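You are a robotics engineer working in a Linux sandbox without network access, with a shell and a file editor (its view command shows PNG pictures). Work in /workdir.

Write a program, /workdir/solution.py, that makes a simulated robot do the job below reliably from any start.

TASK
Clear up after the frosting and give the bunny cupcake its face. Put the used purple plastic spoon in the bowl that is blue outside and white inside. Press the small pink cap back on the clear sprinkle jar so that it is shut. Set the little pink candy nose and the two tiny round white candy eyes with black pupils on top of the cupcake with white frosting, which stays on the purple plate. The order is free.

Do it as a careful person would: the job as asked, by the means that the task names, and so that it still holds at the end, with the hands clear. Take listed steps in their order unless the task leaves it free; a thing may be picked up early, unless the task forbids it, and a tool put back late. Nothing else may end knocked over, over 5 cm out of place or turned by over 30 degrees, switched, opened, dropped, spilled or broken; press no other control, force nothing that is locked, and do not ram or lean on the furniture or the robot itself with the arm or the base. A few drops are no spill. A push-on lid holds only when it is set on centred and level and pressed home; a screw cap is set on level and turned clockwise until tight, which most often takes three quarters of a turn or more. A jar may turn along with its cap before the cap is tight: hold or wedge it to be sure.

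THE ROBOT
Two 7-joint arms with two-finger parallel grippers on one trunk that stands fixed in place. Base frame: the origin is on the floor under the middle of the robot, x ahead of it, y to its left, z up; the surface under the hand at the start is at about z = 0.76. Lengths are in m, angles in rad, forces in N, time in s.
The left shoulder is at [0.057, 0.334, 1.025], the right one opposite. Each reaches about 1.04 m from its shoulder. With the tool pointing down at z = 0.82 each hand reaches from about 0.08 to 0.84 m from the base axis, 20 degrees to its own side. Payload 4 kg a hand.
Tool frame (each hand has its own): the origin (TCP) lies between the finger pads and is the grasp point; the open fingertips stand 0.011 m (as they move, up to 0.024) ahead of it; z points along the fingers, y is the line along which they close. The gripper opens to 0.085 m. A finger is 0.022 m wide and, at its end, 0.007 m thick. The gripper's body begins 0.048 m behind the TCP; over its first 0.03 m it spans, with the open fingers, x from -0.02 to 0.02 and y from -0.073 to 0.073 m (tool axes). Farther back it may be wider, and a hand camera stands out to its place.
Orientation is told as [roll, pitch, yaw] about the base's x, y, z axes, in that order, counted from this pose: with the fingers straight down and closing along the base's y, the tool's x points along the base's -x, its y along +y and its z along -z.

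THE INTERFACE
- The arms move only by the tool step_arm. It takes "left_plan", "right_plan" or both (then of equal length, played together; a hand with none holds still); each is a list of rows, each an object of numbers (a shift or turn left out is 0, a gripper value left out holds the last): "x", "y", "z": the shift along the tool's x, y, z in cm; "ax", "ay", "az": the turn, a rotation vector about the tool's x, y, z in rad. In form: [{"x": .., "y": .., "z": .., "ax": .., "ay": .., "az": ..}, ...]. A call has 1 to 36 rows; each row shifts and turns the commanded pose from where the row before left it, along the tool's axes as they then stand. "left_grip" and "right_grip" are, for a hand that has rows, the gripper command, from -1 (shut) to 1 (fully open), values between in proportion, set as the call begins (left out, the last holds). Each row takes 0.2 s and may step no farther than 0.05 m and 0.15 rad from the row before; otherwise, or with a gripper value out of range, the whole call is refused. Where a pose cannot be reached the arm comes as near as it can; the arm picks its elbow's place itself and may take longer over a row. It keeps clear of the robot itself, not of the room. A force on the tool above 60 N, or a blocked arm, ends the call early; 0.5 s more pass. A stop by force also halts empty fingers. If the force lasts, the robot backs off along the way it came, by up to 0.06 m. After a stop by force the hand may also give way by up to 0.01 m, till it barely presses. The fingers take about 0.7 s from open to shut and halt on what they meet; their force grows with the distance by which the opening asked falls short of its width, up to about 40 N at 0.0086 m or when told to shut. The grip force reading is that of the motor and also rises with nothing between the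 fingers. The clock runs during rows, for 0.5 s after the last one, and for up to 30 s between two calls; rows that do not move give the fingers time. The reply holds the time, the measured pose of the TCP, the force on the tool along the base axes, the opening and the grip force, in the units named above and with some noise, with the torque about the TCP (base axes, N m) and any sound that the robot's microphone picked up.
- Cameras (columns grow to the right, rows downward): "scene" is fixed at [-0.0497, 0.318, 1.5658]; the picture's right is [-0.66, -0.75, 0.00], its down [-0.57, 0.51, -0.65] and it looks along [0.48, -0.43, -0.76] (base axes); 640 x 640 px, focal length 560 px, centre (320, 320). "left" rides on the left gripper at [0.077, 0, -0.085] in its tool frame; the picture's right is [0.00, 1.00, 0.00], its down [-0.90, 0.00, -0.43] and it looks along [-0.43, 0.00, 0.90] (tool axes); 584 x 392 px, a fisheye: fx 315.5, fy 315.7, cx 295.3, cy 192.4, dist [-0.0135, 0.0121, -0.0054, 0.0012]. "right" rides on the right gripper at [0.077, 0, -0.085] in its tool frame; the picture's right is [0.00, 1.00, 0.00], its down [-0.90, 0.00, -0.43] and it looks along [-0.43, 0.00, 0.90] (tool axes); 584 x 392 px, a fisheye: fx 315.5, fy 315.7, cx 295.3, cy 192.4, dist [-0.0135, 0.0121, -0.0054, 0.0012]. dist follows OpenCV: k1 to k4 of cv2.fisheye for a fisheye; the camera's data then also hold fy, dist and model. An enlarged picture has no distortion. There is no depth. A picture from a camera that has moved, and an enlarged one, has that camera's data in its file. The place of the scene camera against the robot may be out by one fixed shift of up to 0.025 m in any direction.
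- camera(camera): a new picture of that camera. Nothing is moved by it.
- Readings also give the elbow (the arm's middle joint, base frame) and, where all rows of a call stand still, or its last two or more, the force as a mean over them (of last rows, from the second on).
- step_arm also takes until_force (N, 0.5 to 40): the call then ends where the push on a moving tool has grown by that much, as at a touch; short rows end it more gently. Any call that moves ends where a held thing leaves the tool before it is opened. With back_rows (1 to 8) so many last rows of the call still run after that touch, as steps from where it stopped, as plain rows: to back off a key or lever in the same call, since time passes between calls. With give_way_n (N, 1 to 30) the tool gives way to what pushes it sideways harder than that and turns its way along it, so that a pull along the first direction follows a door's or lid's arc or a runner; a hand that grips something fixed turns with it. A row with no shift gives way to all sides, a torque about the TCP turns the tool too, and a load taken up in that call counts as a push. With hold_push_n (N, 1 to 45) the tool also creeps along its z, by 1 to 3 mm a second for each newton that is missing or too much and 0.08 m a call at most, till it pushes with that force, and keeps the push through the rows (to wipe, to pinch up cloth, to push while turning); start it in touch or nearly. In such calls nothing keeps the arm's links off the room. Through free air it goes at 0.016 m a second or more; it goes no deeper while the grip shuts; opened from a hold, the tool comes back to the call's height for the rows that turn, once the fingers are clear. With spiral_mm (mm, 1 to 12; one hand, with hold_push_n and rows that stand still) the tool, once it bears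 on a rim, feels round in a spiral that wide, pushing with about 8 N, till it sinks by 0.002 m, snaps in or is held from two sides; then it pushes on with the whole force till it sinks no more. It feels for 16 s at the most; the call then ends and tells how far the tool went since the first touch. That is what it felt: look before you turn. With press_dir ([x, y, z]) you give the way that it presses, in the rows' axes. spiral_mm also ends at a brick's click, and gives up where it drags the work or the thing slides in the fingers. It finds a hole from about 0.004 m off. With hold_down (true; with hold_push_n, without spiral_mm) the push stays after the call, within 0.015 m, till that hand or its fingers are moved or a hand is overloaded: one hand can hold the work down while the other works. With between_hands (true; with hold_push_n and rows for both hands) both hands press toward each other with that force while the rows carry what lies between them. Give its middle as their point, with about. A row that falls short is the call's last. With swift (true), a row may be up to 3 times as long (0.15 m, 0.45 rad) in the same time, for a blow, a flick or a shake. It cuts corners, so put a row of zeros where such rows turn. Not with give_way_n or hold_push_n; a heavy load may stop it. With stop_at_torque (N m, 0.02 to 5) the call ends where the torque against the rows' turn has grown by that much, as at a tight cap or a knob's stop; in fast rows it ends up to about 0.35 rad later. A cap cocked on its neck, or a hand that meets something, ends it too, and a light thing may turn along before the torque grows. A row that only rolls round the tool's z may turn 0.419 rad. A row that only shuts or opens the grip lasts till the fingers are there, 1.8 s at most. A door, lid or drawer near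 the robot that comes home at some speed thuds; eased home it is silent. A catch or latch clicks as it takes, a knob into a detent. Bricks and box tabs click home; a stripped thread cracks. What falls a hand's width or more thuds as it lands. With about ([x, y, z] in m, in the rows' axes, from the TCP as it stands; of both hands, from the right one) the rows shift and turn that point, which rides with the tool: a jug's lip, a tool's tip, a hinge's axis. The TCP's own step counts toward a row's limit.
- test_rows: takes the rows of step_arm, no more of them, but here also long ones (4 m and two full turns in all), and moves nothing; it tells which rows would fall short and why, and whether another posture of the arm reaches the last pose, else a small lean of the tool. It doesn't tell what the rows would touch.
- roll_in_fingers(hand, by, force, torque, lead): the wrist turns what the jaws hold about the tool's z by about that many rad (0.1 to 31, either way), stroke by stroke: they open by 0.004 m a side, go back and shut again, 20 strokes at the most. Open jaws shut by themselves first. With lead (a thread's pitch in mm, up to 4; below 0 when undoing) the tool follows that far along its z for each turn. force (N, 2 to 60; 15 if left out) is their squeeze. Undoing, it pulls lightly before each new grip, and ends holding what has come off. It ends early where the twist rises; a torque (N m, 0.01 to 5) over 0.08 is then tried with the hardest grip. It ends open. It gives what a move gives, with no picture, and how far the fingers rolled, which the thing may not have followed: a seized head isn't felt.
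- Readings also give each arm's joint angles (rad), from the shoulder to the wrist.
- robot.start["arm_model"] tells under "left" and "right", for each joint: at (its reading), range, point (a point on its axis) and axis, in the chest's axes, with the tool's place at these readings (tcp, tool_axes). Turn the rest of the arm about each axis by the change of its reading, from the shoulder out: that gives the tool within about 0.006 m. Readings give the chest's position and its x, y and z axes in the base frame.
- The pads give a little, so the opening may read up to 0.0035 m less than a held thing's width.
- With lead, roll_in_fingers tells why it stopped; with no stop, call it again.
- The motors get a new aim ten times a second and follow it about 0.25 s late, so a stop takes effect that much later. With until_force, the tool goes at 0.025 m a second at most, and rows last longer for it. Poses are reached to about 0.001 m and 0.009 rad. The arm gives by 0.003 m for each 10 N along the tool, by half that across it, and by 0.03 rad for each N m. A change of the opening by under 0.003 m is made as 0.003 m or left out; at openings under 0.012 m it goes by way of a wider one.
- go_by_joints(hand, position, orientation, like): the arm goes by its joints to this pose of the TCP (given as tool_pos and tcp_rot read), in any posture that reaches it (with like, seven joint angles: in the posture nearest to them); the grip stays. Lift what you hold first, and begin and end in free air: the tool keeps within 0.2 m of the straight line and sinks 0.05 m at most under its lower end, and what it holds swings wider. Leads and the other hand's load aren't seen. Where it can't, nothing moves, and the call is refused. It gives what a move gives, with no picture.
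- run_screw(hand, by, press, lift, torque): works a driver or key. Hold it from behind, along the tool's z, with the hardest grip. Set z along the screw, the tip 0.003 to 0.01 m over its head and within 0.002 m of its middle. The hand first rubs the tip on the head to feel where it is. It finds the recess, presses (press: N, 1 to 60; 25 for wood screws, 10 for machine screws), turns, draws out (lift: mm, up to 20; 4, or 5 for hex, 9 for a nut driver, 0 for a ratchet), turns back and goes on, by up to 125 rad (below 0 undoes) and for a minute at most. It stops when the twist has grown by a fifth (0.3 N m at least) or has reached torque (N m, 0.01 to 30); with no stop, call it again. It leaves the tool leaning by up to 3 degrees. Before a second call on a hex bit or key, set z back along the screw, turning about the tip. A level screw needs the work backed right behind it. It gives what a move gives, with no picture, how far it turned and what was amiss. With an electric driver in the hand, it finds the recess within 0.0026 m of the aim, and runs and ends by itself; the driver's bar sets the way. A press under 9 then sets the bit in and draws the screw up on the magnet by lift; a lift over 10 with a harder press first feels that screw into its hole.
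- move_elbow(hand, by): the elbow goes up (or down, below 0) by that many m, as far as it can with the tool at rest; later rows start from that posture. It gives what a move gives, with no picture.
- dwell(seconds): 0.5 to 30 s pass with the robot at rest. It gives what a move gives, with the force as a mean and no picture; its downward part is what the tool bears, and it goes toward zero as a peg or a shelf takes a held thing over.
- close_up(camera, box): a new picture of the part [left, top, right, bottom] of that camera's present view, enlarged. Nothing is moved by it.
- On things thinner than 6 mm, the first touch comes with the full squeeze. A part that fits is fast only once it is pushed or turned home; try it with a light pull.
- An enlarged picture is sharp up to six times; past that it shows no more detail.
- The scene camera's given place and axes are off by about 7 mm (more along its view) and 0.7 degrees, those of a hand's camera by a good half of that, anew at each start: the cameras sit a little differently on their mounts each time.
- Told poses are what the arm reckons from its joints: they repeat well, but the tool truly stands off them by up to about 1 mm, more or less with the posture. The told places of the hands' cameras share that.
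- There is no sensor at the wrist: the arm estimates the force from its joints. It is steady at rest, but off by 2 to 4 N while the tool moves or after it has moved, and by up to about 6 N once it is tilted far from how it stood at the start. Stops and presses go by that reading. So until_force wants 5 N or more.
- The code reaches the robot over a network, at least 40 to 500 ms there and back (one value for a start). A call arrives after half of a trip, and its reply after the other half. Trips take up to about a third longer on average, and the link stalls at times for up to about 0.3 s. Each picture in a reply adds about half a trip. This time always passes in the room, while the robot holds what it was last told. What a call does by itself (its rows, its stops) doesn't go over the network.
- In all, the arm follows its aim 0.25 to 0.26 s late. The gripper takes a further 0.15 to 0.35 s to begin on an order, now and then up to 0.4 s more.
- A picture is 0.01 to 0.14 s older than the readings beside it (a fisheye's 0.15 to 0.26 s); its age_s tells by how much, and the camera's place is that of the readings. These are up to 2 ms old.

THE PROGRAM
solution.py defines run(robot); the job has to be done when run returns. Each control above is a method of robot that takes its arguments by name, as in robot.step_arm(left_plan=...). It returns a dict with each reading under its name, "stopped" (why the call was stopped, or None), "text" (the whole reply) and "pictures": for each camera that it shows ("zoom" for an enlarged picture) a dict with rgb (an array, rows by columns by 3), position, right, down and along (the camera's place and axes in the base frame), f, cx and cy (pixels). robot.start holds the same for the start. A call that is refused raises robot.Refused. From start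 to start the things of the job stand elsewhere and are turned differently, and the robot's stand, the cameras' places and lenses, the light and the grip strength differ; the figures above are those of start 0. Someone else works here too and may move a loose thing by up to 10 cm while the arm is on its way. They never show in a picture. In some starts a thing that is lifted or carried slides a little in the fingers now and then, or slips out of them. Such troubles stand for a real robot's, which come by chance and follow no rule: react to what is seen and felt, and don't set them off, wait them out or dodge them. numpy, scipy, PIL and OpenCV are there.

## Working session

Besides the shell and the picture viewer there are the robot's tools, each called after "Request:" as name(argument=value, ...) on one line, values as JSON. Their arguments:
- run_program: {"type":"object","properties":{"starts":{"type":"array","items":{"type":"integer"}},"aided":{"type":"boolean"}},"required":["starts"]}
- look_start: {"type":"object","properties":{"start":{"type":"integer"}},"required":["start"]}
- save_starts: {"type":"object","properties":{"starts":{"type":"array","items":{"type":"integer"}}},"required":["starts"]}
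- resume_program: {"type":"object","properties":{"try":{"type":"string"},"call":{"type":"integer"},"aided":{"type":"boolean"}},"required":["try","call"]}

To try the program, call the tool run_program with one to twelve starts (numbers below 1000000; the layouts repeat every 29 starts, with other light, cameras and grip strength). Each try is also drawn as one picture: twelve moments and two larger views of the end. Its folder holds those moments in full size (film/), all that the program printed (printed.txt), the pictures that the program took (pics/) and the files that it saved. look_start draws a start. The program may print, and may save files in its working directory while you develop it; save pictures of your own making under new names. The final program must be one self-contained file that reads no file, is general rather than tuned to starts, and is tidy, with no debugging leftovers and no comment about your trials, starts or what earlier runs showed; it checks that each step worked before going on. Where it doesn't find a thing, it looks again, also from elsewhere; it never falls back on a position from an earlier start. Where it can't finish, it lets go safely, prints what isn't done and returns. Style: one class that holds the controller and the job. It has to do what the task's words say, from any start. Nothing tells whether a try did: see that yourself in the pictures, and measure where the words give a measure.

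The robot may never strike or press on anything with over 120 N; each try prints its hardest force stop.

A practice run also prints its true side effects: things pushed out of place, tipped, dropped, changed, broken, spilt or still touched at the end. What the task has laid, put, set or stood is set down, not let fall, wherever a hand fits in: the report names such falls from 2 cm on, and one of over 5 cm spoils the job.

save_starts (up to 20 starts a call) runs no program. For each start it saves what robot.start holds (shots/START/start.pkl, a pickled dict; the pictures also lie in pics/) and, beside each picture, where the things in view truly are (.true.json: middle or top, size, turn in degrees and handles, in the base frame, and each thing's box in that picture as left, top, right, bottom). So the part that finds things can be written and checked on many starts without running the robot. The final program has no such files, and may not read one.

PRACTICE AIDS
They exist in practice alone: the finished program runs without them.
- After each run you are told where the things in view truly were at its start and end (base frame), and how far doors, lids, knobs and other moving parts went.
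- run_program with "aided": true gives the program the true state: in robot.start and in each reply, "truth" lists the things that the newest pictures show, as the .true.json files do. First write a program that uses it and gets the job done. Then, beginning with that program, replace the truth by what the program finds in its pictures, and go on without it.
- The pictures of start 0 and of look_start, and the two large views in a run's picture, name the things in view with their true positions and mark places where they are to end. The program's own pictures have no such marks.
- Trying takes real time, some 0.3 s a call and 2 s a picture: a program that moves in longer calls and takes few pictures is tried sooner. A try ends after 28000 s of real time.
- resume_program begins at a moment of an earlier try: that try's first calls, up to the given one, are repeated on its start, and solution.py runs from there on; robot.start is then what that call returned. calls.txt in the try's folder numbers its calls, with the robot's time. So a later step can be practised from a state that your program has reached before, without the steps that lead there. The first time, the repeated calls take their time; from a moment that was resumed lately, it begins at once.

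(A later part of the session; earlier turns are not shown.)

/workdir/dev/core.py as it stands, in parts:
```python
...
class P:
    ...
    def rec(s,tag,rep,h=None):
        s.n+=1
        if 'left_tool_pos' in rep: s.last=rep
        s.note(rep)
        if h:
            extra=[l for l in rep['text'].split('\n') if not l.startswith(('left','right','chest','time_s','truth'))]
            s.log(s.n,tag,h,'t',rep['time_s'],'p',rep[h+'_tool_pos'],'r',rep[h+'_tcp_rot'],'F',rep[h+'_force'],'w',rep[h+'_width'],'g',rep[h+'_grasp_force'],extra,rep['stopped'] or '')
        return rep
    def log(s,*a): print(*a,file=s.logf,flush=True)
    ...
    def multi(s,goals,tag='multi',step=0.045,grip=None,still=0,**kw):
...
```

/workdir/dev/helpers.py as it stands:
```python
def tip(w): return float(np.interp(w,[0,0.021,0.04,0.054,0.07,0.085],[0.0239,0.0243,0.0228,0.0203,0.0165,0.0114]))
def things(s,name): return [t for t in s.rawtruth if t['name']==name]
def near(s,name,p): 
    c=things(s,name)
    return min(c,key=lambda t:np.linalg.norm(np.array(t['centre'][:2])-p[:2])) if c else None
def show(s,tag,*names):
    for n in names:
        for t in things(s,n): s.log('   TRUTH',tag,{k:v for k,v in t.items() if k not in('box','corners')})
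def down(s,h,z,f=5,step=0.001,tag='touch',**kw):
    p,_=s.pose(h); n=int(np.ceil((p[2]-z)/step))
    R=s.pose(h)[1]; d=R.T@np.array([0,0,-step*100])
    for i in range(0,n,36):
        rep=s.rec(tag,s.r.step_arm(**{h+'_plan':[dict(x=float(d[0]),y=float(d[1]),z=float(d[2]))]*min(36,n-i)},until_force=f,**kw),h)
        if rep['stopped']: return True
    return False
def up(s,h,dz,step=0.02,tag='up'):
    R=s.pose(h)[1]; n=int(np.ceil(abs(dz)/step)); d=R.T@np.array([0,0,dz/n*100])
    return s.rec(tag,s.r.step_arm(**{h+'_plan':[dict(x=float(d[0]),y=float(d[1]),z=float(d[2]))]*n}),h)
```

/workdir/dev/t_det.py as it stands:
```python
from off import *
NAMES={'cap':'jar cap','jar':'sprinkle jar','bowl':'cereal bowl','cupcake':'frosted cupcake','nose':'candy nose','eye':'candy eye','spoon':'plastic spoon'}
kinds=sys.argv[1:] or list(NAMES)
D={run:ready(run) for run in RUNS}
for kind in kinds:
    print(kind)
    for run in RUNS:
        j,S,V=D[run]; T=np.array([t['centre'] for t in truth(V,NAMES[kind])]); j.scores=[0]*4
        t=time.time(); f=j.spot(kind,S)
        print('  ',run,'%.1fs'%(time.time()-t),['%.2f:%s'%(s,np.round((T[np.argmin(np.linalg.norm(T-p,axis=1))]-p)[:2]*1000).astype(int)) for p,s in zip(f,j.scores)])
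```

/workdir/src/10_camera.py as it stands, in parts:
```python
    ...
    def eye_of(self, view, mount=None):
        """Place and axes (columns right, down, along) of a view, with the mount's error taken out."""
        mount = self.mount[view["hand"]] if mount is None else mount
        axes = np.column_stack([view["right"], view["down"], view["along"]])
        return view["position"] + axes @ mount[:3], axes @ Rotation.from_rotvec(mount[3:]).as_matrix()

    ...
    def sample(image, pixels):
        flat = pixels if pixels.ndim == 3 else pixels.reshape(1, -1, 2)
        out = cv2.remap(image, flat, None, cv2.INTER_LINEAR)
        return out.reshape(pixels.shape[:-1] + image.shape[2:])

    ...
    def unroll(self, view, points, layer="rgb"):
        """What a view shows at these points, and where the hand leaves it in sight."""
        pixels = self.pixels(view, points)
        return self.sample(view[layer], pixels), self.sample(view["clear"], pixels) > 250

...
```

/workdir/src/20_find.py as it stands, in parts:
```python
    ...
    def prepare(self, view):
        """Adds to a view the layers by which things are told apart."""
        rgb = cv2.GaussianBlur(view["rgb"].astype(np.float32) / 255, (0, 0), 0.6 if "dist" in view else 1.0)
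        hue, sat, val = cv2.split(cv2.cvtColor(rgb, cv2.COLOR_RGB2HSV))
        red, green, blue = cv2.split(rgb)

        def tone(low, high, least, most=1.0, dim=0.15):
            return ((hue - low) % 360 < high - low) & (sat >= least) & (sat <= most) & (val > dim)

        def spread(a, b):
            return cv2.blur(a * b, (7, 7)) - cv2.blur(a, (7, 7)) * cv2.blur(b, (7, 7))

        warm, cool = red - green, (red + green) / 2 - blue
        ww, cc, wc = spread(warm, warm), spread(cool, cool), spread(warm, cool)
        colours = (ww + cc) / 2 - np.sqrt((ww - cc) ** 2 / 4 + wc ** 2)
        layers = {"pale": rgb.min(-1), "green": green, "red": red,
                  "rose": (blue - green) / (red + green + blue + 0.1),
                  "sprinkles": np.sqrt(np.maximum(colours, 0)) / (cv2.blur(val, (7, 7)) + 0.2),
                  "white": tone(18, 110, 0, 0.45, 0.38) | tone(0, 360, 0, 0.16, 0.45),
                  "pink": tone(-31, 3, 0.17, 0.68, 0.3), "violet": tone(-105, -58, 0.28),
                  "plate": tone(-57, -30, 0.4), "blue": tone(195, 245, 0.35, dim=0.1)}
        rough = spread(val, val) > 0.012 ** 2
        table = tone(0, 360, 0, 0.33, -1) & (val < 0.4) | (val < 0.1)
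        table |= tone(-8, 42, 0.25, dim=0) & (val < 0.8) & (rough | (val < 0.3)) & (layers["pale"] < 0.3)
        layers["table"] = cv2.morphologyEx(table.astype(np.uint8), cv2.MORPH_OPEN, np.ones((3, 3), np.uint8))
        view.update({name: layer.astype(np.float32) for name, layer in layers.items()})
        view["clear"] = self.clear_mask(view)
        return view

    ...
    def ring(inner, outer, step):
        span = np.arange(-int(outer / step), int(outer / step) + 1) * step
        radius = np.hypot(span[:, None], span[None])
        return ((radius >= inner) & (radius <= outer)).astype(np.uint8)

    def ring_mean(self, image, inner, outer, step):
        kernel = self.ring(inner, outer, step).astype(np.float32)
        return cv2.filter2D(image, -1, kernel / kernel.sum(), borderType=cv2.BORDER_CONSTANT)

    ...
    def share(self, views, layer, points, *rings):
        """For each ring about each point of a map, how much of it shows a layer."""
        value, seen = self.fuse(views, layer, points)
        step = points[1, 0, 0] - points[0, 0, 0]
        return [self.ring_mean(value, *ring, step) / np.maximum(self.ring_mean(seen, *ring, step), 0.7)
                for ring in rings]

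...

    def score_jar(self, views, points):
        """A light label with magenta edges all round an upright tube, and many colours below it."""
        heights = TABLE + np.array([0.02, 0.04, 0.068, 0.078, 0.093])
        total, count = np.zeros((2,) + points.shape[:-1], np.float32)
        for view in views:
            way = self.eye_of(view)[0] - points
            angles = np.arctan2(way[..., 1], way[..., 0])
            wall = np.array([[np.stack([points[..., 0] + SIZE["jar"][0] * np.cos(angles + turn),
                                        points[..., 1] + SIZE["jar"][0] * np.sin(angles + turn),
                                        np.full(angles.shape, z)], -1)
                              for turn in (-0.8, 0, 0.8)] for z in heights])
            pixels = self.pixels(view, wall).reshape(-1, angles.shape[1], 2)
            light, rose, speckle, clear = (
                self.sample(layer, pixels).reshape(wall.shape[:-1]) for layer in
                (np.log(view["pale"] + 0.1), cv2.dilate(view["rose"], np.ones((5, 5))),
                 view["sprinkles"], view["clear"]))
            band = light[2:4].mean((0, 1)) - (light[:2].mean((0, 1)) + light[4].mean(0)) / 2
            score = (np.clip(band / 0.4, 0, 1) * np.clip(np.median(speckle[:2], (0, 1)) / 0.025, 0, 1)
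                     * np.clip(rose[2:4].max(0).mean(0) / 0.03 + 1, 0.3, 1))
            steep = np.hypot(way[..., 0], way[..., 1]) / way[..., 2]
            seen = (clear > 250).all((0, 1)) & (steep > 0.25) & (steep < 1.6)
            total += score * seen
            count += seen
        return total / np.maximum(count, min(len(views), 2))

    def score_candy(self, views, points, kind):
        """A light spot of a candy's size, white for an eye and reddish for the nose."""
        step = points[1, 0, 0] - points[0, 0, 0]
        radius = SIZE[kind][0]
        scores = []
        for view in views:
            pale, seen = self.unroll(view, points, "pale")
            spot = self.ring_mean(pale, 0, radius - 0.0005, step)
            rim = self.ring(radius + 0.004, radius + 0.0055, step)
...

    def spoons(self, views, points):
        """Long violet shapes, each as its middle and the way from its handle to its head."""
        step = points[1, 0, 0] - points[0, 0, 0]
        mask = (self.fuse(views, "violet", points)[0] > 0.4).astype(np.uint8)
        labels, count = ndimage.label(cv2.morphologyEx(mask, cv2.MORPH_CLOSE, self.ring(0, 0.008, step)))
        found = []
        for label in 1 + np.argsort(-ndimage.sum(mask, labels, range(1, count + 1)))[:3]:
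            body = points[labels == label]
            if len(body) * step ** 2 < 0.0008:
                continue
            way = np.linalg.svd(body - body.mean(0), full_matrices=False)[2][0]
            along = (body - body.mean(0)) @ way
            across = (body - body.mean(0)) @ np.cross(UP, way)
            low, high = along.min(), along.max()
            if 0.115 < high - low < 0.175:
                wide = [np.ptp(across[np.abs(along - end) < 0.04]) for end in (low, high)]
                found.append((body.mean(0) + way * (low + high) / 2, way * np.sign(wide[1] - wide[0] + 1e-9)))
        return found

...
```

View /workdir/tmp/m1.png

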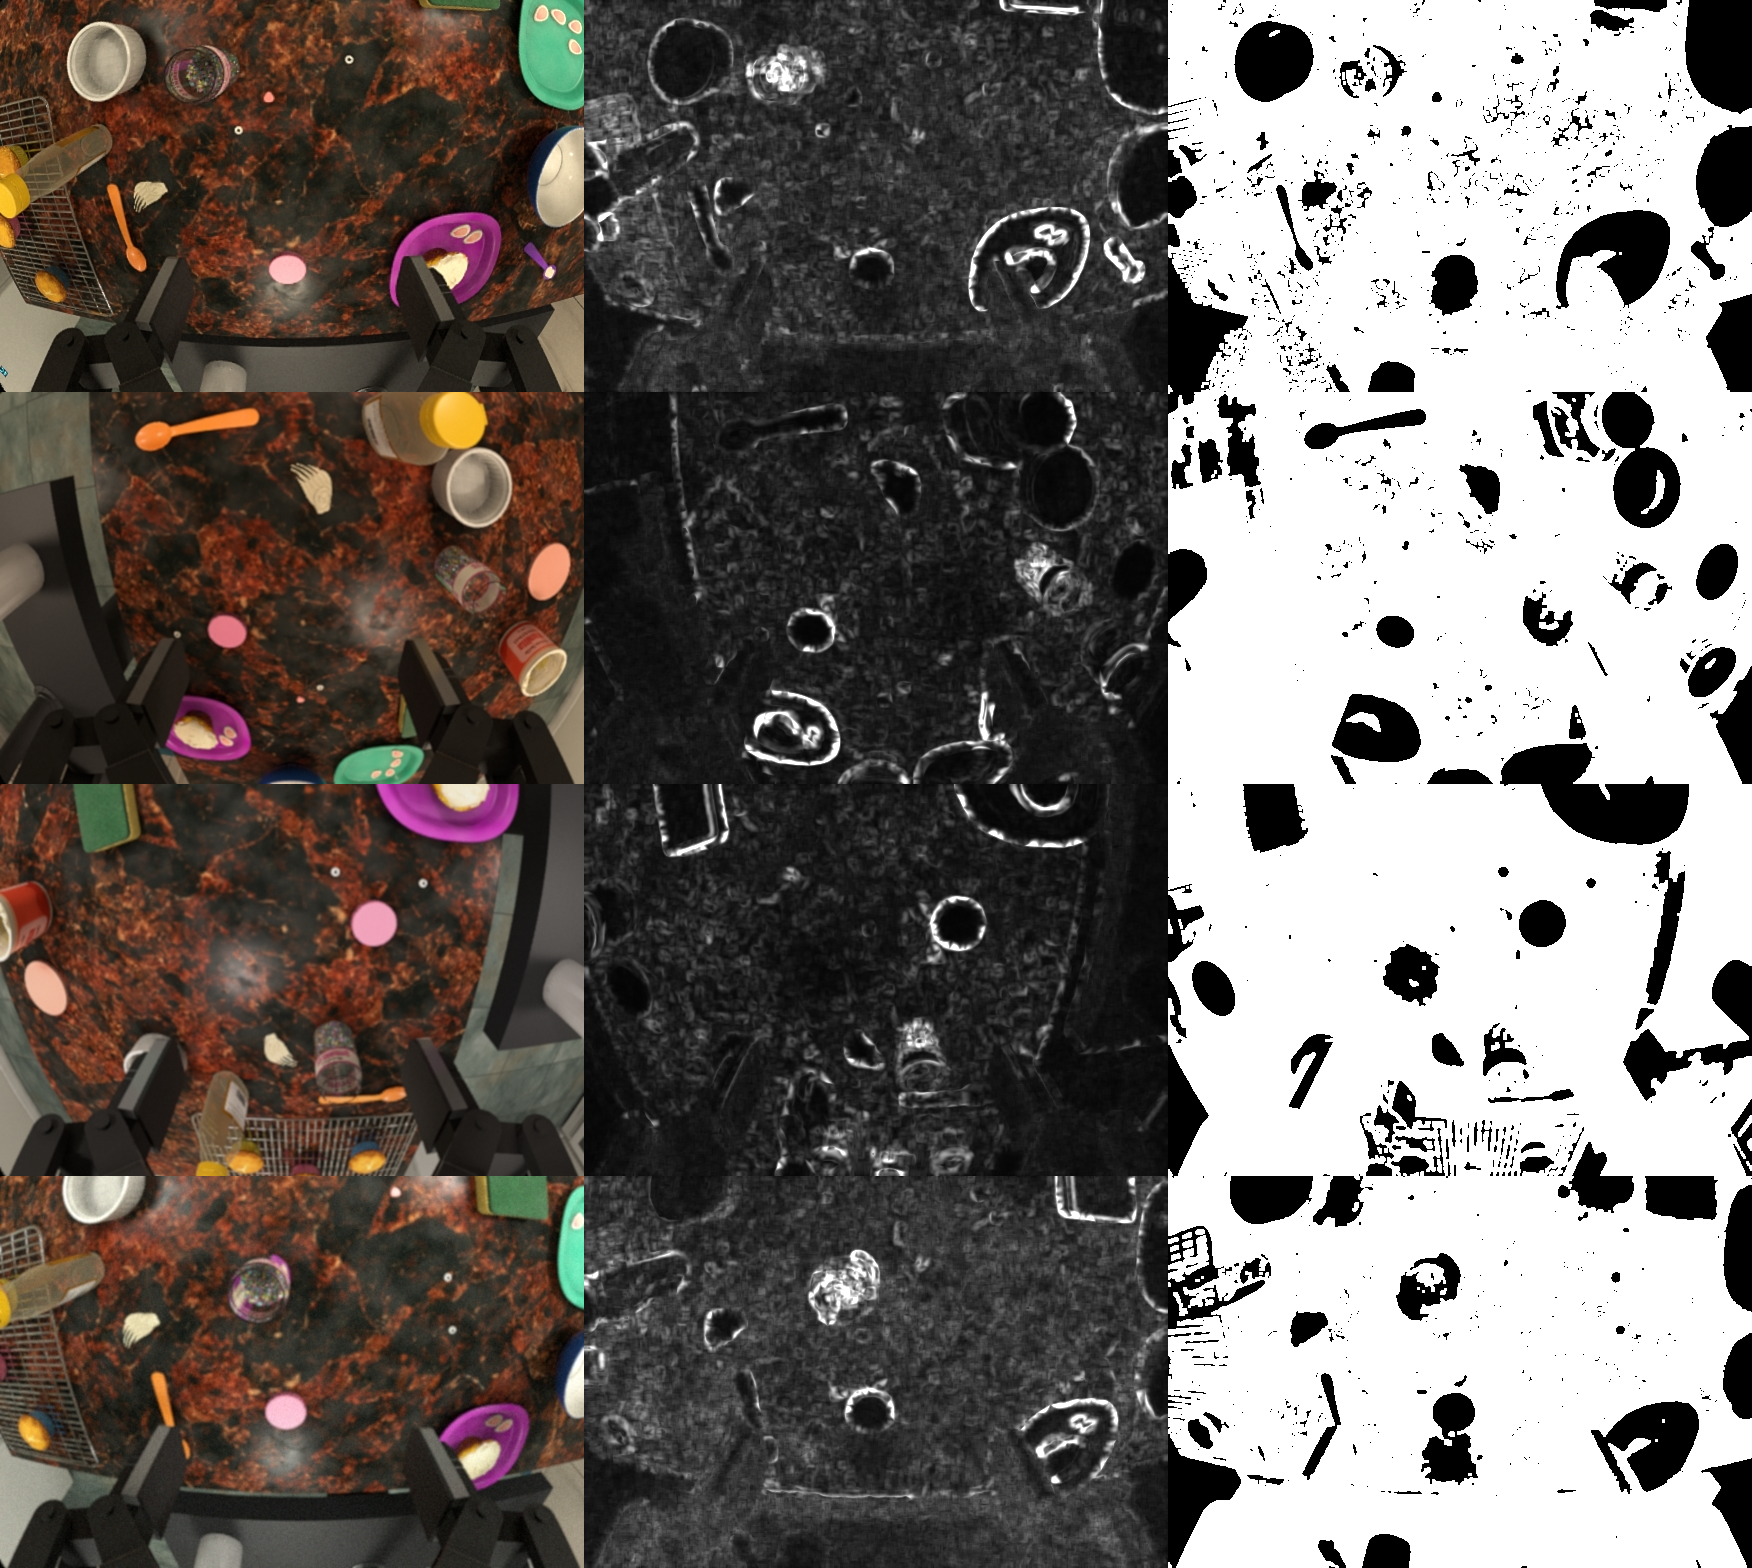

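```bash
cd /workdir/src && python - <<'E'
import re
s=open('20_find.py').read()
s=s.replace('''        colours = (ww + cc) / 2 - np.sqrt((ww - cc) ** 2 / 4 + wc ** 2)
''','''        colours = np.sqrt(np.maximum((ww + cc) / 2 - np.sqrt((ww - cc) ** 2 / 4 + wc ** 2), 0))
        mean = cv2.blur(rgb, (9, 9))
        drab = (mean.max(-1) < 0.55) & (mean.min(-1) > 0.55 * mean.max(-1))
''')
s=s.replace('''"sprinkles": np.sqrt(np.maximum(colours, 0)) / (cv2.blur(val, (7, 7)) + 0.2),''','''"sprinkles": drab * np.clip(colours / max(np.median(colours), 0.003) - 1.3, 0, 1),''')
a=s.index('    def score_jar'); b=s.index('    def spoons')
s=s[:a]+'''    def score_jar(self, views, points):
        """An upright tube full of many colours, with a lighter label above them."""
        heights = TABLE + np.array([0.02, 0.04, 0.068, 0.078, 0.093])
        total, count = np.zeros((2,) + points.shape[:-1], np.float32)
        for view in views:
            way = self.eye_of(view)[0] - points
            angles = np.arctan2(way[..., 1], way[..., 0]) + np.array([-0.8, 0, 0.8])[:, None, None]
            wall = points * [1, 1, 0] + SIZE["jar"][0] * np.stack([np.cos(angles), np.sin(angles), 0 * angles], -1)
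            pixels = self.pixels(view, wall + heights[:, None, None, None, None] * UP)
            light, clear = (self.sample(layer, pixels) for layer in (np.log(view["pale"] + 0.1), view["clear"]))
            band = light[2:4].mean((0, 1)) - (light[:2].mean((0, 1)) + light[4].mean(0)) / 2
            total += np.clip(band / 0.3, 0, 1) * (clear > 250).all((0, 1))
            count += (clear > 250).all((0, 1))
        filling, = self.share(views, "sprinkles", points - 0.04 * UP, (0, 0.02))
        return filling * (0.5 + 0.5 * total / np.maximum(count, 1))

    def score_candy(self, views, points, kind):
        """A light spot of a candy's size, white for an eye and reddish for the nose."""
        step = points[1, 0, 0] - points[0, 0, 0]
        radius = SIZE[kind][0]
        rim = self.ring(radius + 0.004, radius + 0.0055, step)
        lifts, blush = [], 0
        for view in views:
            pale, seen = self.unroll(view, points, "pale")
            ground = (cv2.dilate(pale, rim) + 2 * self.ring_mean(pale, radius + 0.003, radius + 0.0055, step)) / 3
            lift = (self.ring_mean(pale, 0, radius - 0.0005, step) - ground) / 0.35
            lifts.append(np.clip(lift, 0, 1.2) * cv2.erode(seen.astype(np.uint8), rim))
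            blush += lifts[-1] * self.ring_mean(self.unroll(view, points, "blush")[0], 0, 0.003, step)
        blush /= np.sum(lifts, 0) + 1e-6
        suits = (0.24 - blush) / 0.08 if kind == "eye" else (blush - 0.1) / 0.08
        return np.sort(lifts, 0)[-3:].mean(0) * np.clip(suits, 0, 1)

'''+s[b:]
s=s.replace('''"green": green, "red": red,
                  "rose": (blue - green) / (red + green + blue + 0.1),''','''"green": green, "blush": warm / (red + 0.02),''')
open('20_find.py','w').write(s)
s=open('10_camera.py').read()
s=s.replace("flat = pixels if pixels.ndim == 3 else pixels.reshape(1, -1, 2)","flat = pixels.reshape(-1, pixels.shape[-2], 2)")
open('10_camera.py','w').write(s)
E
cd ../dev && python t_det.py jar nose eye
```

```text
jar
   005_start29 0.6s ['0.66:[-21 -12]', '0.52:[-609  501]', '0.48:[-601 -226]', '0.48:[-609  610]']
   005_start3 0.5s ['0.84:[-19   9]', '0.72:[-360 -531]', '0.49:[-240 -555]', '0.44:[-374 -573]']
   005_start12 0.5s ['0.87:[ 2 -2]', '0.29:[ 285 -455]', '0.25:[-38  25]', '0.23:[  81 -433]']
   011_start31 0.5s ['0.67:[-3 -7]', '0.44:[-174 -200]', '0.41:[ 43 -17]', '0.39:[ -50 -278]']
   011_start4 0.5s ['0.77:[ 0 -2]', '0.52:[-307  -81]', '0.41:[-307  733]', '0.34:[-306   14]']
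   011_start34 0.5s ['0.81:[0 2]', '0.51:[  84 -239]', '0.29:[ -95 -149]', '0.27:[-20  39]']
   011_start35 0.5s ['0.83:[ 0 -2]', '0.50:[256 729]', '0.32:[ -69 -360]', '0.30:[208 377]']
   011_start7 0.6s ['0.78:[9 2]', '0.30:[ -4 -52]', '0.24:[ 162 -260]', '0.24:[  57 -223]']
   011_start11 0.5s ['0.64:[ 1 -1]', '0.37:[-141 -467]', '0.33:[  65 -543]', '0.32:[-136 -509]']
   011_start42 0.5s ['0.84:[11 -7]', '0.48:[-213  536]', '0.40:[ 105 -541]', '0.40:[-213 -145]']
   011_start44 0.6s ['0.75:[ 1 -1]', '0.36:[206 765]', '0.34:[  49 -329]', '0.29:[208 719]']
nose
   005_start29 1.0s ['1.18:[0 0]', '0.78:[ 32 107]', '0.44:[ 96 -83]', '0.42:[ 36 116]']
   005_start3 1.1s ['0.95:[ 0 -1]', '0.50:[199 100]', '0.33:[-231 -330]', '0.33:[-231 -300]']
   005_start12 1.1s ['0.99:[-2 -1]', '0.72:[  73 -116]', '0.60:[ 79 109]', '0.38:[158  10]']
   011_start31 1.0s ['1.12:[ 1 -1]', '0.41:[-77 -96]', '0.38:[-581 -421]', '0.38:[ -73 -116]']
   011_start4 1.0s ['0.99:[0 0]', '0.69:[ 35 -34]', '0.40:[190 308]', '0.37:[178 282]']
   011_start34 1.0s ['1.20:[ 2 -1]', '0.76:[ 104 -127]', '0.43:[178  10]', '0.37:[173  30]']
   011_start35 1.0s ['0.88:[0 0]', '0.31:[86 33]', '0.29:[  63 -264]', '0.28:[  60 -306]']
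   011_start7 1.1s ['0.93:[-1  1]', '0.35:[122 102]', '0.35:[133 131]', '0.33:[130 122]']
   011_start11 1.0s ['0.96:[0 4]', '0.44:[ -45 -119]', '0.40:[237 104]', '0.37:[224  77]']
   011_start42 1.0s ['1.09:[-1  0]', '0.60:[ -76 -274]', '0.48:[ -67 -257]', '0.43:[ -70 -249]']
   011_start44 1.0s ['1.20:[-1 -1]', '0.42:[301 196]', '0.34:[-252 -177]', '0.33:[ 248 -159]']
eye
   005_start29 1.1s ['1.20:[ 1 -1]', '1.19:[ 0 -1]', '0.56:[ -28 -153]', '0.46:[142 107]']
   005_start3 1.1s ['1.20:[ 1 -2]', '1.14:[1 0]', '0.53:[ -63 -210]', '0.41:[84 37]']
   005_start12 1.0s ['1.20:[-3 -1]', '1.19:[-1 -2]', '0.45:[ -3 253]', '0.45:[-17 269]']
   011_start31 0.9s ['1.20:[ 1 -2]', '1.20:[ 0 -2]', '0.62:[  30 -432]', '0.57:[119 281]']
   011_start4 1.0s ['1.20:[0 0]', '1.20:[0 0]', '0.57:[329 436]', '0.53:[352 450]']
   011_start34 1.0s ['1.20:[0 0]', '1.10:[-1 -1]', '0.65:[-42 471]', '0.63:[-62 463]']
   011_start35 0.9s ['1.20:[1 1]', '1.14:[0 1]', '0.53:[ -20 -320]', '0.35:[ -21 -358]']
   011_start7 0.9s ['1.19:[-1  1]', '1.05:[-1  0]', '0.53:[ 91 409]', '0.51:[113 411]']
   011_start11 1.0s ['1.19:[1 2]', '1.18:[1 3]', '0.61:[ 123 -313]', '0.47:[-95   6]']
   011_start42 1.0s ['1.20:[0 0]', '1.20:[1 1]', '0.59:[382 438]', '0.59:[ 138 -107]']
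   011_start44 1.0s ['1.20:[ 1 -1]', '1.20:[ 1 -1]', '0.67:[-93 -73]', '0.52:[  61 -354]']
```

```bash
cd /workdir && tail -42 runs/010_start1/solution.py; for r in 010_start1 010_start10 010_start37 010_start8; do echo == $r; grep -vE "^[0-9]+ " runs/$r/log.txt | cut -c1-200 | head -30; done
```

```text
def things(s,name): return [t for t in s.rawtruth if t['name']==name]
def near(s,name,p): 
    c=things(s,name)
    return min(c,key=lambda t:np.linalg.norm(np.array(t['centre'][:2])-p[:2])) if c else None
def show(s,tag,*names):
    for n in names:
        for t in things(s,n): s.log('   TRUTH',tag,{k:v for k,v in t.items() if k not in('box','corners')})
def down(s,h,z,f=5,step=0.001,tag='touch',**kw):
    p,_=s.pose(h); n=int(np.ceil((p[2]-z)/step))
    R=s.pose(h)[1]; d=R.T@np.array([0,0,-step*100])
    for i in range(0,n,36):
        rep=s.rec(tag,s.r.step_arm(**{h+'_plan':[dict(x=float(d[0]),y=float(d[1]),z=float(d[2]))]*min(36,n-i)},until_force=f,**kw),h)
        if rep['stopped']: return True
    return False
def up(s,h,dz,step=0.02,tag='up'):
    R=s.pose(h)[1]; n=int(np.ceil(abs(dz)/step)); d=R.T@np.array([0,0,dz/n*100])
    return s.rec(tag,s.r.step_arm(**{h+'_plan':[dict(x=float(d[0]),y=float(d[1]),z=float(d[2]))]*n}),h)
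def run(robot):
    s=P(robot); q=np.pi/2; h='left'; Y=2*q
    s.multi({'left':((0.62,0.14,1.0),2*q,0),'right':((0.45,-0.4,1.03),2*q,0)})
    s.look(h); eyes=[np.array(t['centre']) for t in things(s,'candy eye')]
    eyes.sort(key=lambda c:np.hypot(c[0]-0.06,c[1]-0.33))
    rng=np.random.default_rng(int(robot.start['pictures']['scene']['f']*10))
    tests=[(a,w) for w in (0.0075,0.0072,0.0069,0.0066) for a in (0,0.001)]; rng.shuffle(tests)
    c=eyes.pop(0); s.move(h,(c[0],c[1],0.95),Y,grip=0.018)
    for amt,w in tests:
        s.log('=====',amt,w)
        s.move(h,(c[0],c[1],0.80),Y)
        s.look(h); t=near(s,'candy eye',c); c=np.array(t['centre'])
        if t['tilt']>30:
            if not eyes: break
            s.move(h,(c[0],c[1],0.93),Y); c=eyes.pop(0); s.move(h,(c[0],c[1],0.93),Y); s.move(h,(c[0],c[1],0.80),Y)
        s.move(h,(c[0],c[1],0.788),Y)
        down(s,h,0.775)
        if amt: up(s,h,-amt,tag='press')
        r=s.grip(h,w,2); o=[amt,w,r['left_tool_pos'][2],r['left_width'],r['left_grasp_force'],bool(r['stopped'])]
        r=up(s,h,0.008,step=0.004); o+=[r['left_width'],r['left_grasp_force'],bool(r['stopped'])]
        r=s.rec('shake',robot.step_arm(left_plan=[{'z':-3},{'z':3},{'z':-3,'az':0.14},{'z':3,'az':-0.14},{'z':-3,'y':1},{'z':3,'y':-1}]),h); o+=[r['left_width'],r['left_grasp_force'],bool(r['stopped'])]
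        s.look(h,'up',box=[245,200,345,300]); t=near(s,'candy eye',c); o+=[t['centre'],t['tilt'],float(np.round(t['centre'][2]-r['left_tool_pos'][2],4))]
        if t['centre'][2]>0.765: s.move(h,(c[0],c[1],0.7855),Y,step=0.005)
        s.grip(h,0.018,1); s.log('RESULT',o)
    s.save()
== 010_start1
===== 0.001 0.0075
RESULT [0.001, 0.0075, 0.7842, 0.0082, 0.4, False, 0.0082, 0.1, False, 0.0082, 0.0, False, [0.641, 0.045, 0.762], 0, -0.0288]
===== 0 0.0069
RESULT [0, 0.0069, 0.7877, 0.0062, 0.0, False, 0.0062, 0.0, False, 0.0062, 0.1, False, [0.64, 0.048, 0.762], 0, -0.0299]
===== 0 0.0066
RESULT [0, 0.0066, 0.7884, 0.007, 0.1, True, 0.007, 0.0, False, 0.007, 0.1, False, [0.643, 0.043, 0.762], 0, -0.0341]
===== 0.001 0.0069
RESULT [0.001, 0.0069, 0.7842, 0.0082, 18.1, False, 0.0055, 0.4, True, 0.0059, 0.1, False, [0.643, 0.042, 0.762], 0, -0.0331]
===== 0.001 0.0072
RESULT [0.001, 0.0072, 0.7875, 0.0023, 0.1, False, 0.0062, 0.1, False, 0.0062, 0.2, False, [0.642, 0.044, 0.762], 0, -0.0333]
===== 0 0.0072
RESULT [0, 0.0072, 0.7844, 0.0082, 2.6, False, 0.0082, 2.0, False, 0.0082, 2.3, False, [0.641, 0.044, 0.77], 0, -0.0217]
===== 0 0.0075
RESULT [0, 0.0075, 0.7843, 0.0082, 0.8, False, 0.0082, 1.1, False, 0.0082, 0.8, False, [0.641, 0.045, 0.77], 0, -0.022]
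===== 0.001 0.0066
RESULT [0.001, 0.0066, 0.7882, 0.0055, 0.0, True, 0.0055, 0.0, False, 0.0055, 0.2, False, [0.642, 0.04, 0.762], 0, -0.0334]
== 010_start10
===== 0.001 0.0066
RESULT [0.001, 0.0066, 0.7873, 0.0072, 0.0, False, 0.0068, 0.0, False, 0.0068, 0.0, False, [0.532, 0.092, 0.762], 0, -0.0295]
===== 0.001 0.0072
RESULT [0.001, 0.0072, 0.7843, 0.0085, 0.9, False, 0.0085, 1.8, False, 0.0085, 1.2, False, [0.531, 0.092, 0.769], 1, -0.0228]
===== 0 0.0069
RESULT [0, 0.0069, 0.7845, 0.0079, 5.2, False, 0.0079, 5.4, False, 0.0079, 5.1, False, [0.531, 0.092, 0.77], 0, -0.0224]
===== 0 0.0072
RESULT [0, 0.0072, 0.7847, 0.0079, 1.4, False, 0.0079, 2.3, False, 0.0079, 1.8, False, [0.53, 0.093, 0.77], 1, -0.0223]
===== 0.001 0.0075
RESULT [0.001, 0.0075, 0.7844, 0.0079, 0.9, False, 0.0079, 1.5, False, 0.0079, 1.1, False, [0.53, 0.094, 0.77], 0, -0.0219]
===== 0 0.0075
RESULT [0, 0.0075, 0.7844, 0.0079, 0.1, False, 0.0079, 0.0, False, 0.0079, 0.1, False, [0.529, 0.094, 0.762], 0, -0.0307]
===== 0 0.0066
RESULT [0, 0.0066, 0.7885, 0.0059, 0.0, True, 0.0059, 0.1, False, 0.0059, 0.0, False, [0.53, 0.091, 0.762], 0, -0.0343]
===== 0.001 0.0069
RESULT [0.001, 0.0069, 0.7845, 0.0079, 5.8, False, 0.0079, 6.0, False, 0.0079, 5.6, False, [0.53, 0.091, 0.769], 0, -0.0225]
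== 010_start37
===== 0.001 0.0066
RESULT [0.001, 0.0066, 0.7861, 0.0063, 0.4, False, 0.0063, 0.1, False, 0.0063, 0.1, False, [0.677, 0.132, 0.762], 0, -0.0287]
===== 0.001 0.0072
RESULT [0.001, 0.0072, 0.7841, 0.008, 4.3, False, 0.008, 4.4, False, 0.008, 4.4, False, [0.677, 0.132, 0.769], 0, -0.0217]
===== 0.001 0.0075
RESULT [0.001, 0.0075, 0.7839, 0.008, 2.5, False, 0.008, 3.0, False, 0.008, 2.9, False, [0.677, 0.134, 0.769], 0, -0.0222]
===== 0 0.0075
RESULT [0, 0.0075, 0.7841, 0.008, 0.2, False, 0.008, 1.9, False, 0.008, 2.1, False, [0.677, 0.134, 0.77], 0, -0.022]
===== 0 0.0069
RESULT [0, 0.0069, 0.7859, 0.0056, 0.0, False, 0.0059, 0.0, False, 0.0059, 0.0, False, [0.677, 0.133, 0.762], 0, -0.0298]
===== 0.001 0.0069
RESULT [0.001, 0.0069, 0.7839, 0.0084, 30.5, False, 0.0084, 30.6, False, 0.0073, 0.2, True, [0.682, 0.17, 0.762], 0, -0.0658]
===== 0 0.0066
RESULT [0, 0.0066, 0.7867, 0.0073, 0.0, False, 0.0073, 0.0, False, 0.0073, 0.0, False, [0.682, 0.168, 0.762], 0, -0.0302]
===== 0 0.0072
RESULT [0, 0.0072, 0.7841, 0.008, 5.4, False, 0.008, 4.9, False, 0.008, 4.6, False, [0.682, 0.168, 0.77], 0, -0.0222]
== 010_start8
===== 0.001 0.0075
RESULT [0.001, 0.0075, 0.7843, 0.0084, 3.4, False, 0.0084, 3.9, False, 0.0084, 3.1, False, [0.487, 0.199, 0.769], 0, -0.0224]
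===== 0.001 0.0066
RESULT [0.001, 0.0066, 0.786, 0.0065, 0.4, False, 0.0059, 0.1, False, 0.0059, 0.0, False, [0.486, 0.2, 0.762], 0, -0.0305]
===== 0.001 0.0069
RESULT [0.001, 0.0069, 0.7843, 0.0109, 0.0, False, 0.0068, 0.1, False, 0.0068, 0.0, False, [0.488, 0.201, 0.762], 0, -0.0296]
===== 0 0.0075
RESULT [0, 0.0075, 0.7843, 0.0081, 0.3, False, 0.0081, 1.3, False, 0.0081, 1.4, False, [0.487, 0.201, 0.77], 0, -0.0224]
===== 0.001 0.0072
RESULT [0.001, 0.0072, 0.7849, 0.0071, 15.2, False, 0.0081, 0.1, True, 0.0081, 0.0, False, [0.489, 0.201, 0.762], 0, -0.0292]
===== 0 0.0066
RESULT [0, 0.0066, 0.7883, 0.0065, 0.3, True, 0.0065, 0.0, False, 0.0065, 0.1, False, [0.489, 0.195, 0.762], 0, -0.0339]
===== 0 0.0072
RESULT [0, 0.0072, 0.7843, 0.0081, 3.6, False, 0.0081, 3.2, False, 0.0081, 3.3, False, [0.489, 0.195, 0.77], 0, -0.0226]
===== 0 0.0069
RESULT [0, 0.0069, 0.7874, 0.0059, 0.0, False, 0.0059, 0.0, False, 0.0059, 0.0, False, [0.487, 0.199, 0.762], 0, -0.03]
```

```bash
cd /workdir && cat dev/core.py dev/helpers.py - > solution.py <<'E'
def run(robot):
    s=P(robot); q=np.pi/2; h='left'
    s.multi({'left':((0.5,0.2,1.0),2*q,0),'right':((0.45,-0.4,1.03),2*q,0)})
    def do(tag,rows,**k): return s.rec(tag,robot.step_arm(left_plan=rows,**k),h)
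    do('still',[{'x':0}]); do('still',[{'x':0}]*3); s.rec('dwell',robot.dwell(seconds=1),h)
    for rows in ([{'x':4}]*3,[{'x':-4}]*3,[{'y':4,'z':-1}]*3,[{'y':-4,'z':1}]*3,[{'z':-3}]*2,[{'z':3}]*2,[{'az':0.14}]*5,[{'az':-0.14}]*5):
        do('MOVE %s'%rows[0],rows); do('still',[{'x':0}]); do('still',[{'x':0}]*3)
    for rows in ([{'x':0.03}],[{'x':0.03}],[{'x':-0.03}],[{'x':-0.03}],[{'y':0.05}],[{'y':-0.05}],[{'y':-0.1}],[{'y':0.1}],[{'x':0.1}],[{'x':-0.1}],[{'z':0.1}]*10,[{'z':-0.1}]*10,[{'z':0.3}]*10,[{'z':-0.3}]*10):
        do('SMALL %s x%d'%(rows[0],len(rows)),rows)
    s.log(robot.test_rows(left_plan=[{'x':10}]))
    s.log(robot.test_rows(left_plan=[{'x':40}]))
    s.log(do('far',[{'x':4}]*10)['text'])
E
```

```text
(no output)
```

Request:
run_program(starts=[29], aided=true)

```text
start 29: the program ran to its end; ended at 63 s after 45 calls; force stops 0; side effects: none; picture: runs/012_start29/film.png
truly, at the start (base frame, m): plastic spoon middle [0.295, -0.181, 0.766], turned 63.0 degrees; cereal bowl middle [0.518, -0.15, 0.794], turned 90.0 degrees; sprinkle jar middle [0.346, 0.171, 0.812], turned -173.0 degrees; candy nose middle [0.575, 0.167, 0.762], turned 112.0 degrees; frosted cupcake middle [0.355, 0.019, 0.789]; candy eye middle [0.474, 0.249, 0.762], turned -170.0 degrees; candy eye middle [0.541, 0.056, 0.762], turned -127.0 degrees; golden syrup bottle flip lid middle [0.57, 0.5, 0.931], turned to -0.0 degrees (shut 0.0, open 150.0); golden syrup bottle middle [0.57, 0.5, 0.843], turned 110.0 degrees; sugar bunny ear middle [0.395, -0.039, 0.765], turned 114.0 degrees; sugar bunny ear middle [0.407, -0.012, 0.765], turned 98.0 degrees; plastic plate middle [0.353, 0.0, 0.77], turned 93.0 degrees; liquorice whisker middle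 [0.331, -0.043, 0.764], turned 150.0 degrees; plastic spoon middle [0.413, 0.475, 0.766], turned -174.0 degrees; liquorice whisker middle [0.319, -0.018, 0.764], turned 120.0 degrees; jar cap middle [0.38, 0.24, 0.765], turned 90.0 degrees
truly, at the end (base frame, m): plastic spoon middle [0.295, -0.181, 0.766], turned 63.0 degrees; cereal bowl middle [0.518, -0.15, 0.794], turned 90.0 degrees; sprinkle jar middle [0.346, 0.171, 0.812], turned -173.0 degrees; candy nose middle [0.575, 0.167, 0.762], turned 112.0 degrees; frosted cupcake middle [0.355, 0.019, 0.789]; candy eye middle [0.474, 0.249, 0.762], turned -170.0 degrees; candy eye middle [0.541, 0.056, 0.762], turned -127.0 degrees; frosting tub middle [0.85, 0.2, 0.806], turned 90.0 degrees; turntable platter middle [0.615, -0.43, 0.823], turned to 0.0 degrees (shut 0.0, open 360.0); sponge middle [0.738, 0.045, 0.776]; tub lid middle [0.87, 0.33, 0.764], turned 90.0 degrees; cake turntable middle [0.615, -0.43, 0.786], turned 90.0 degrees; ramekin middle [0.675, 0.445, 0.783], turned 90.0 degrees; golden syrup bottle flip lid middle [0.57, 0.5, 0.931], turned to -0.0 degrees (shut 0.0, open 150.0); golden syrup bottle middle [0.57, 0.5, 0.843], turned 110.0 degrees; sugar bunny ear middle [0.731, -0.098, 0.765], turned 130.0 degrees
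truly, parts that move: golden syrup bottle flip lid turns from 0 (shut) to 150 (open) degrees: -0 at the start, -0 to -0 on the way, -0 at the end; turntable platter turns from 0 (shut) to 360 (open) degrees: 0 at the start, 0 to 0 on the way, 0 at the end
```

```bash
cd /workdir && cut -c1-900 runs/012_start29/log.txt | sed 's/ w 0.08.*//'
```

```text
1 multi left t 5.4 p [0.5003, 0.1992, 0.999] r [-0.005, -0.001, -3.138] F [0.7, 0.4, -2.6]
2 still left t 6.3 p [0.5001, 0.1992, 0.9995] r [-0.004, -0.002, -3.136] F [0.7, 0.4, -2.6]
3 still left t 7.5 p [0.5002, 0.1992, 0.9994] r [-0.004, -0.002, -3.136] F [0.9, 0.4, -2.6]
4 dwell left t 9.2 p [0.5002, 0.1992, 0.9994] r [-0.004, -0.002, -3.136] F [0.8, 0.4, -2.6]
5 MOVE {'x': 4} left t 10.5 p [0.6202, 0.1997, 0.9987] r [-0.004, -0.005, -3.141] F [-0.7, -0.2, -2.4]
6 still left t 11.4 p [0.62, 0.1995, 0.9991] r [-0.002, 0.0, 3.14] F [-0.8, 0.2, -2.2]
7 still left t 12.7 p [0.62, 0.1995, 0.9991] r [-0.002, -0.002, 3.14] F [-0.8, 0.3, -2.1]
8 MOVE {'x': -4} left t 14.1 p [0.4996, 0.1993, 0.9989] r [-0.002, 0.0, 3.14] F [0.7, 0.7, -2.6]
9 still left t 14.9 p [0.5003, 0.1995, 0.999] r [-0.002, -0.002, 3.14] F [0.5, 0.7, -2.5]
10 still left t 16.2 p [0.5002, 0.1994, 0.9991] r [-0.002, -0.002, 3.14] F [0.5, 0.6, -2.5]
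11 MOVE {'y': 4, 'z': -1} left t 18.3 p [0.5004, 0.0797, 1.0298] r [-0.002, -0.002, 3.14] F [-0.4, 0.9, -1.5]
12 still left t 19.9 p [0.5003, 0.0795, 1.0297] r [-0.002, -0.002, 3.14] F [0.0, 1.1, -0.7]
13 still left t 21.1 p [0.5004, 0.0796, 1.0298] r [-0.002, -0.002, 3.14] F [0.0, 1.0, -0.7]
14 MOVE {'y': -4, 'z': 1} left t 23.2 p [0.5005, 0.1988, 0.9996] r [-0.002, -0.002, 3.14] F [0.3, 0.5, -2.8]
15 still left t 24.8 p [0.4999, 0.1999, 0.9996] r [-0.002, -0.002, 3.14] F [0.1, 0.3, -3.4]
16 still left t 26.1 p [0.5, 0.1999, 0.9997] r [-0.002, -0.002, 3.14] F [0.0, 0.2, -3.3]
17 MOVE {'z': -3} left t 27.1 p [0.5, 0.2002, 1.0601] r [-0.002, 0.0, 3.14] F [0.4, 0.7, -2.8]
18 still left t 28.0 p [0.5, 0.1998, 1.0595] r [-0.002, -0.002, 3.14] F [0.2, 0.8, -2.3]
19 still left t 29.3 p [0.5, 0.1999, 1.0596] r [-0.002, -0.002, 3.14] F [0.3, 0.8, -2.3]
20 MOVE {'z': 3} left t 30.4 p [0.5003, 0.2002, 0.9995] r [-0.002, -0.002, 3.14] F [0.4, 1.4, -1.9]
21 still left t 31.3 p [0.5, 0.1999, 0.9994] r [-0.002, -0.002, 3.14] F [0.3, 1.2, -1.9]
22 still left t 32.6 p [0.5, 0.1999, 0.9993] r [-0.002, -0.002, 3.14] F [0.4, 1.1, -2.0]
23 MOVE {'az': 0.14} left t 34.2 p [0.5005, 0.1993, 0.9992] r [0.002, -0.002, 2.44] F [-0.2, 1.6, -1.3]
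24 still left t 35.1 p [0.5005, 0.1995, 0.9991] r [0.002, -0.002, 2.443] F [-0.3, 1.4, -1.2]
25 still left t 36.4 p [0.5005, 0.1995, 0.9991] r [0.002, -0.002, 2.443] F [-0.4, 1.4, -1.3]
26 MOVE {'az': -0.14} left t 38.1 p [0.4999, 0.1995, 0.9993] r [-0.002, 0.002, -3.141] F [-0.7, 1.2, -2.0]
27 still left t 38.9 p [0.5001, 0.1996, 0.9992] r [0.0, 0.0, 3.141] F [-0.8, 1.4, -2.2]
28 still left t 40.2 p [0.5001, 0.1996, 0.9992] r [0.0, 0.0, 3.141] F [-0.7, 1.5, -2.1]
29 SMALL {'x': 0.03} x1 left t 41.1 p [0.5001, 0.1996, 0.9992] r [0.0, 0.0, 3.141] F [-0.8, 1.5, -2.2]
30 SMALL {'x': 0.03} x1 left t 42.0 p [0.5001, 0.1996, 0.9992] r [0.0, 0.0, 3.141] F [-0.8, 1.4, -2.1]
31 SMALL {'x': -0.03} x1 left t 42.8 p [0.5001, 0.1996, 0.9992] r [0.0, 0.0, 3.141] F [-0.8, 1.4, -2.2]
32 SMALL {'x': -0.03} x1 left t 43.7 p [0.5001, 0.1996, 0.9992] r [0.0, 0.0, 3.141] F [-0.7, 1.4, -2.1]
33 SMALL {'y': 0.05} x1 left t 44.6 p [0.5001, 0.1996, 0.9992] r [0.0, 0.0, 3.141] F [-0.7, 1.4, -2.2]
34 SMALL {'y': -0.05} x1 left t 45.5 p [0.5001, 0.1996, 0.9992] r [0.0, 0.0, 3.141] F [-0.7, 1.4, -2.2]
35 SMALL {'y': -0.1} x1 left t 46.3 p [0.5007, 0.2008, 0.9994] r [0.0, 0.0, 3.141] F [-1.0, 1.3, -2.0]
36 SMALL {'y': 0.1} x1 left t 47.2 p [0.4998, 0.1997, 0.9991] r [0.0, 0.0, 3.141] F [-0.4, 1.5, -1.8]
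37 SMALL {'x': 0.1} x1 left t 48.1 p [0.5014, 0.2001, 0.9996] r [0.0, 0.0, 3.141] F [-0.6, 1.1, -2.2]
38 SMALL {'x': -0.1} x1 left t 49.0 p [0.4999, 0.1997, 0.9992] r [0.0, 0.0, 3.141] F [0.5, 0.9, -1.5]
39 SMALL {'z': 0.1} x10 left t 51.7 p [0.5005, 0.1997, 0.9894] r [0.0, 0.0, 3.141] F [0.1, 0.4, -0.6]
40 SMALL {'z': -0.1} x10 left t 54.4 p [0.5001, 0.1997, 0.9993] r [0.0, 0.002, 3.141] F [-0.8, -0.1, -3.0]
41 SMALL {'z': 0.3} x10 left t 57.0 p [0.5005, 0.1999, 0.9693] r [0.0, 0.0, 3.141] F [-0.1, -0.5, -1.5]
42 SMALL {'z': -0.3} x10 left t 59.7 p [0.4995, 0.1998, 0.9998] r [0.0, 0.0, 3.141] F [0.8, 0.9, -2.2]
{'stopped': None, 'text': 'every row is in reach', 'every row is in reach': '', 'truth': [{'name': 'plastic spoon', 'centre': [0.295, -0.181, 0.766], 'size': [0.145, 0.032, 0.012], 'yaw': 63.0, 'tilt': 0, 'foot_top_z': [0.76, 0.772]}, {'name': 'cereal bowl', 'centre': [0.518, -0.15, 0.794], 'size': [0.15, 0.148, 0.068], 'yaw': 90.0, 'tilt': 0, 'foot_top_z': [0.76, 0.828]}, {'name': 'sprinkle jar', 'centre': [0.346, 0.171, 0.812], 'size': [0.052, 0.052, 0.104], 'yaw': -173.0, 'tilt': 0, 'foot_top_z': [0.76, 0.864]}, {'name': 'candy nose', 'centre': [0.575, 0.167, 0.762], 'size': [0.012, 0.012, 0.005], 'yaw': 112.0, 'tilt': 0, 'foot_top_z': [0.76, 0.765]}, {'name': 'frosted cupcake', 'centre': [0.355, 0.019, 0.789], 'corners': [[0.325, 0.042, 0.796], [0.341, -0.014, 0.796], [0.388, -0.006, 0.792], [0.368, 0.055, 0.795]], 'top_z': 0.811}, {'name': 'candy eye', 'centre': [0.474, 0.249, 0.762
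{'stopped': None, 'text': 'left hand would fall short: row 1 (row 1: joint 4 at its end (1 is at the shoulder); short by 0.174 m and 0.0 rad; no clear posture reaches the last pose from here)', 'left hand would fall short': 'row 1 (row 1: joint 4 at its end (1 is at the shoulder); short by 0.174 m and 0.0 rad; no clear posture reaches the last pose from here)', 'truth': [{'name': 'plastic spoon', 'centre': [0.295, -0.181, 0.766], 'size': [0.145, 0.032, 0.012], 'yaw': 63.0, 'tilt': 0, 'foot_top_z': [0.76, 0.772]}, {'name': 'cereal bowl', 'centre': [0.518, -0.15, 0.794], 'size': [0.15, 0.148, 0.068], 'yaw': 90.0, 'tilt': 0, 'foot_top_z': [0.76, 0.828]}, {'name': 'sprinkle jar', 'centre': [0.346, 0.171, 0.812], 'size': [0.052, 0.052, 0.104], 'yaw': -173.0, 'tilt': 0, 'foot_top_z': [0.76, 0.864]}, {'name': 'candy nose', 'centre': [0.575, 0.167, 0.762], 'size': [0.012, 0.012, 0.005], 'yaw': 1
43 far left t 62.6 p [0.7259, 0.2001, 0.9992] r [-0.002, 0.002, 3.14] F [0.0, 0.6, -0.2]
time_s: 62.6
left_tool_pos: [0.7259, 0.2001, 0.9992]
left_tcp_rot: [-0.002, 0.002, 3.14]
left_force: [0.0, 0.6, -0.2]
left_ft_torque: [-0.18, 0.01, 0.16]
left_width: 0.085
left_grasp_force: 0.0
left_joint angles: [0.197, 1.155, 0.325, 0.035, -0.318, 1.953, -0.183]
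left_elbow: [0.4391, 0.2599, 1.1931]
left hand out of reach, approached as far as the arm can: row 6 (row 6: joint 4 at its end (1 is at the shoulder); short by 0.014 m and 0.0 rad)
right_tool_pos: [0.4497, -0.3999, 1.0291]
right_tcp_rot: [-0.004, -0.002, 3.138]
right_force: [-1.3, 0.2, -1.4]
right_ft_torque: [-0.11, -0.07, -0.04]
right_width: 0.085
right_grasp_force: 0.1
right_joint angles: [0.075, 0.234, 0.328, 1.655, -0.08, 1.269, 0.265]
right_elbow: [0.16, -0.328, 1.4339]
left joints allow a turn about the tool's z of: [3.142, -2.793]
chest position: [-0.0, 0.0002, 1.0248]
chest axes: [[1.0, 0.0, 0.0], [0.0, 1.0, 0.0], [0.0, 0.0, 1.0]]
```

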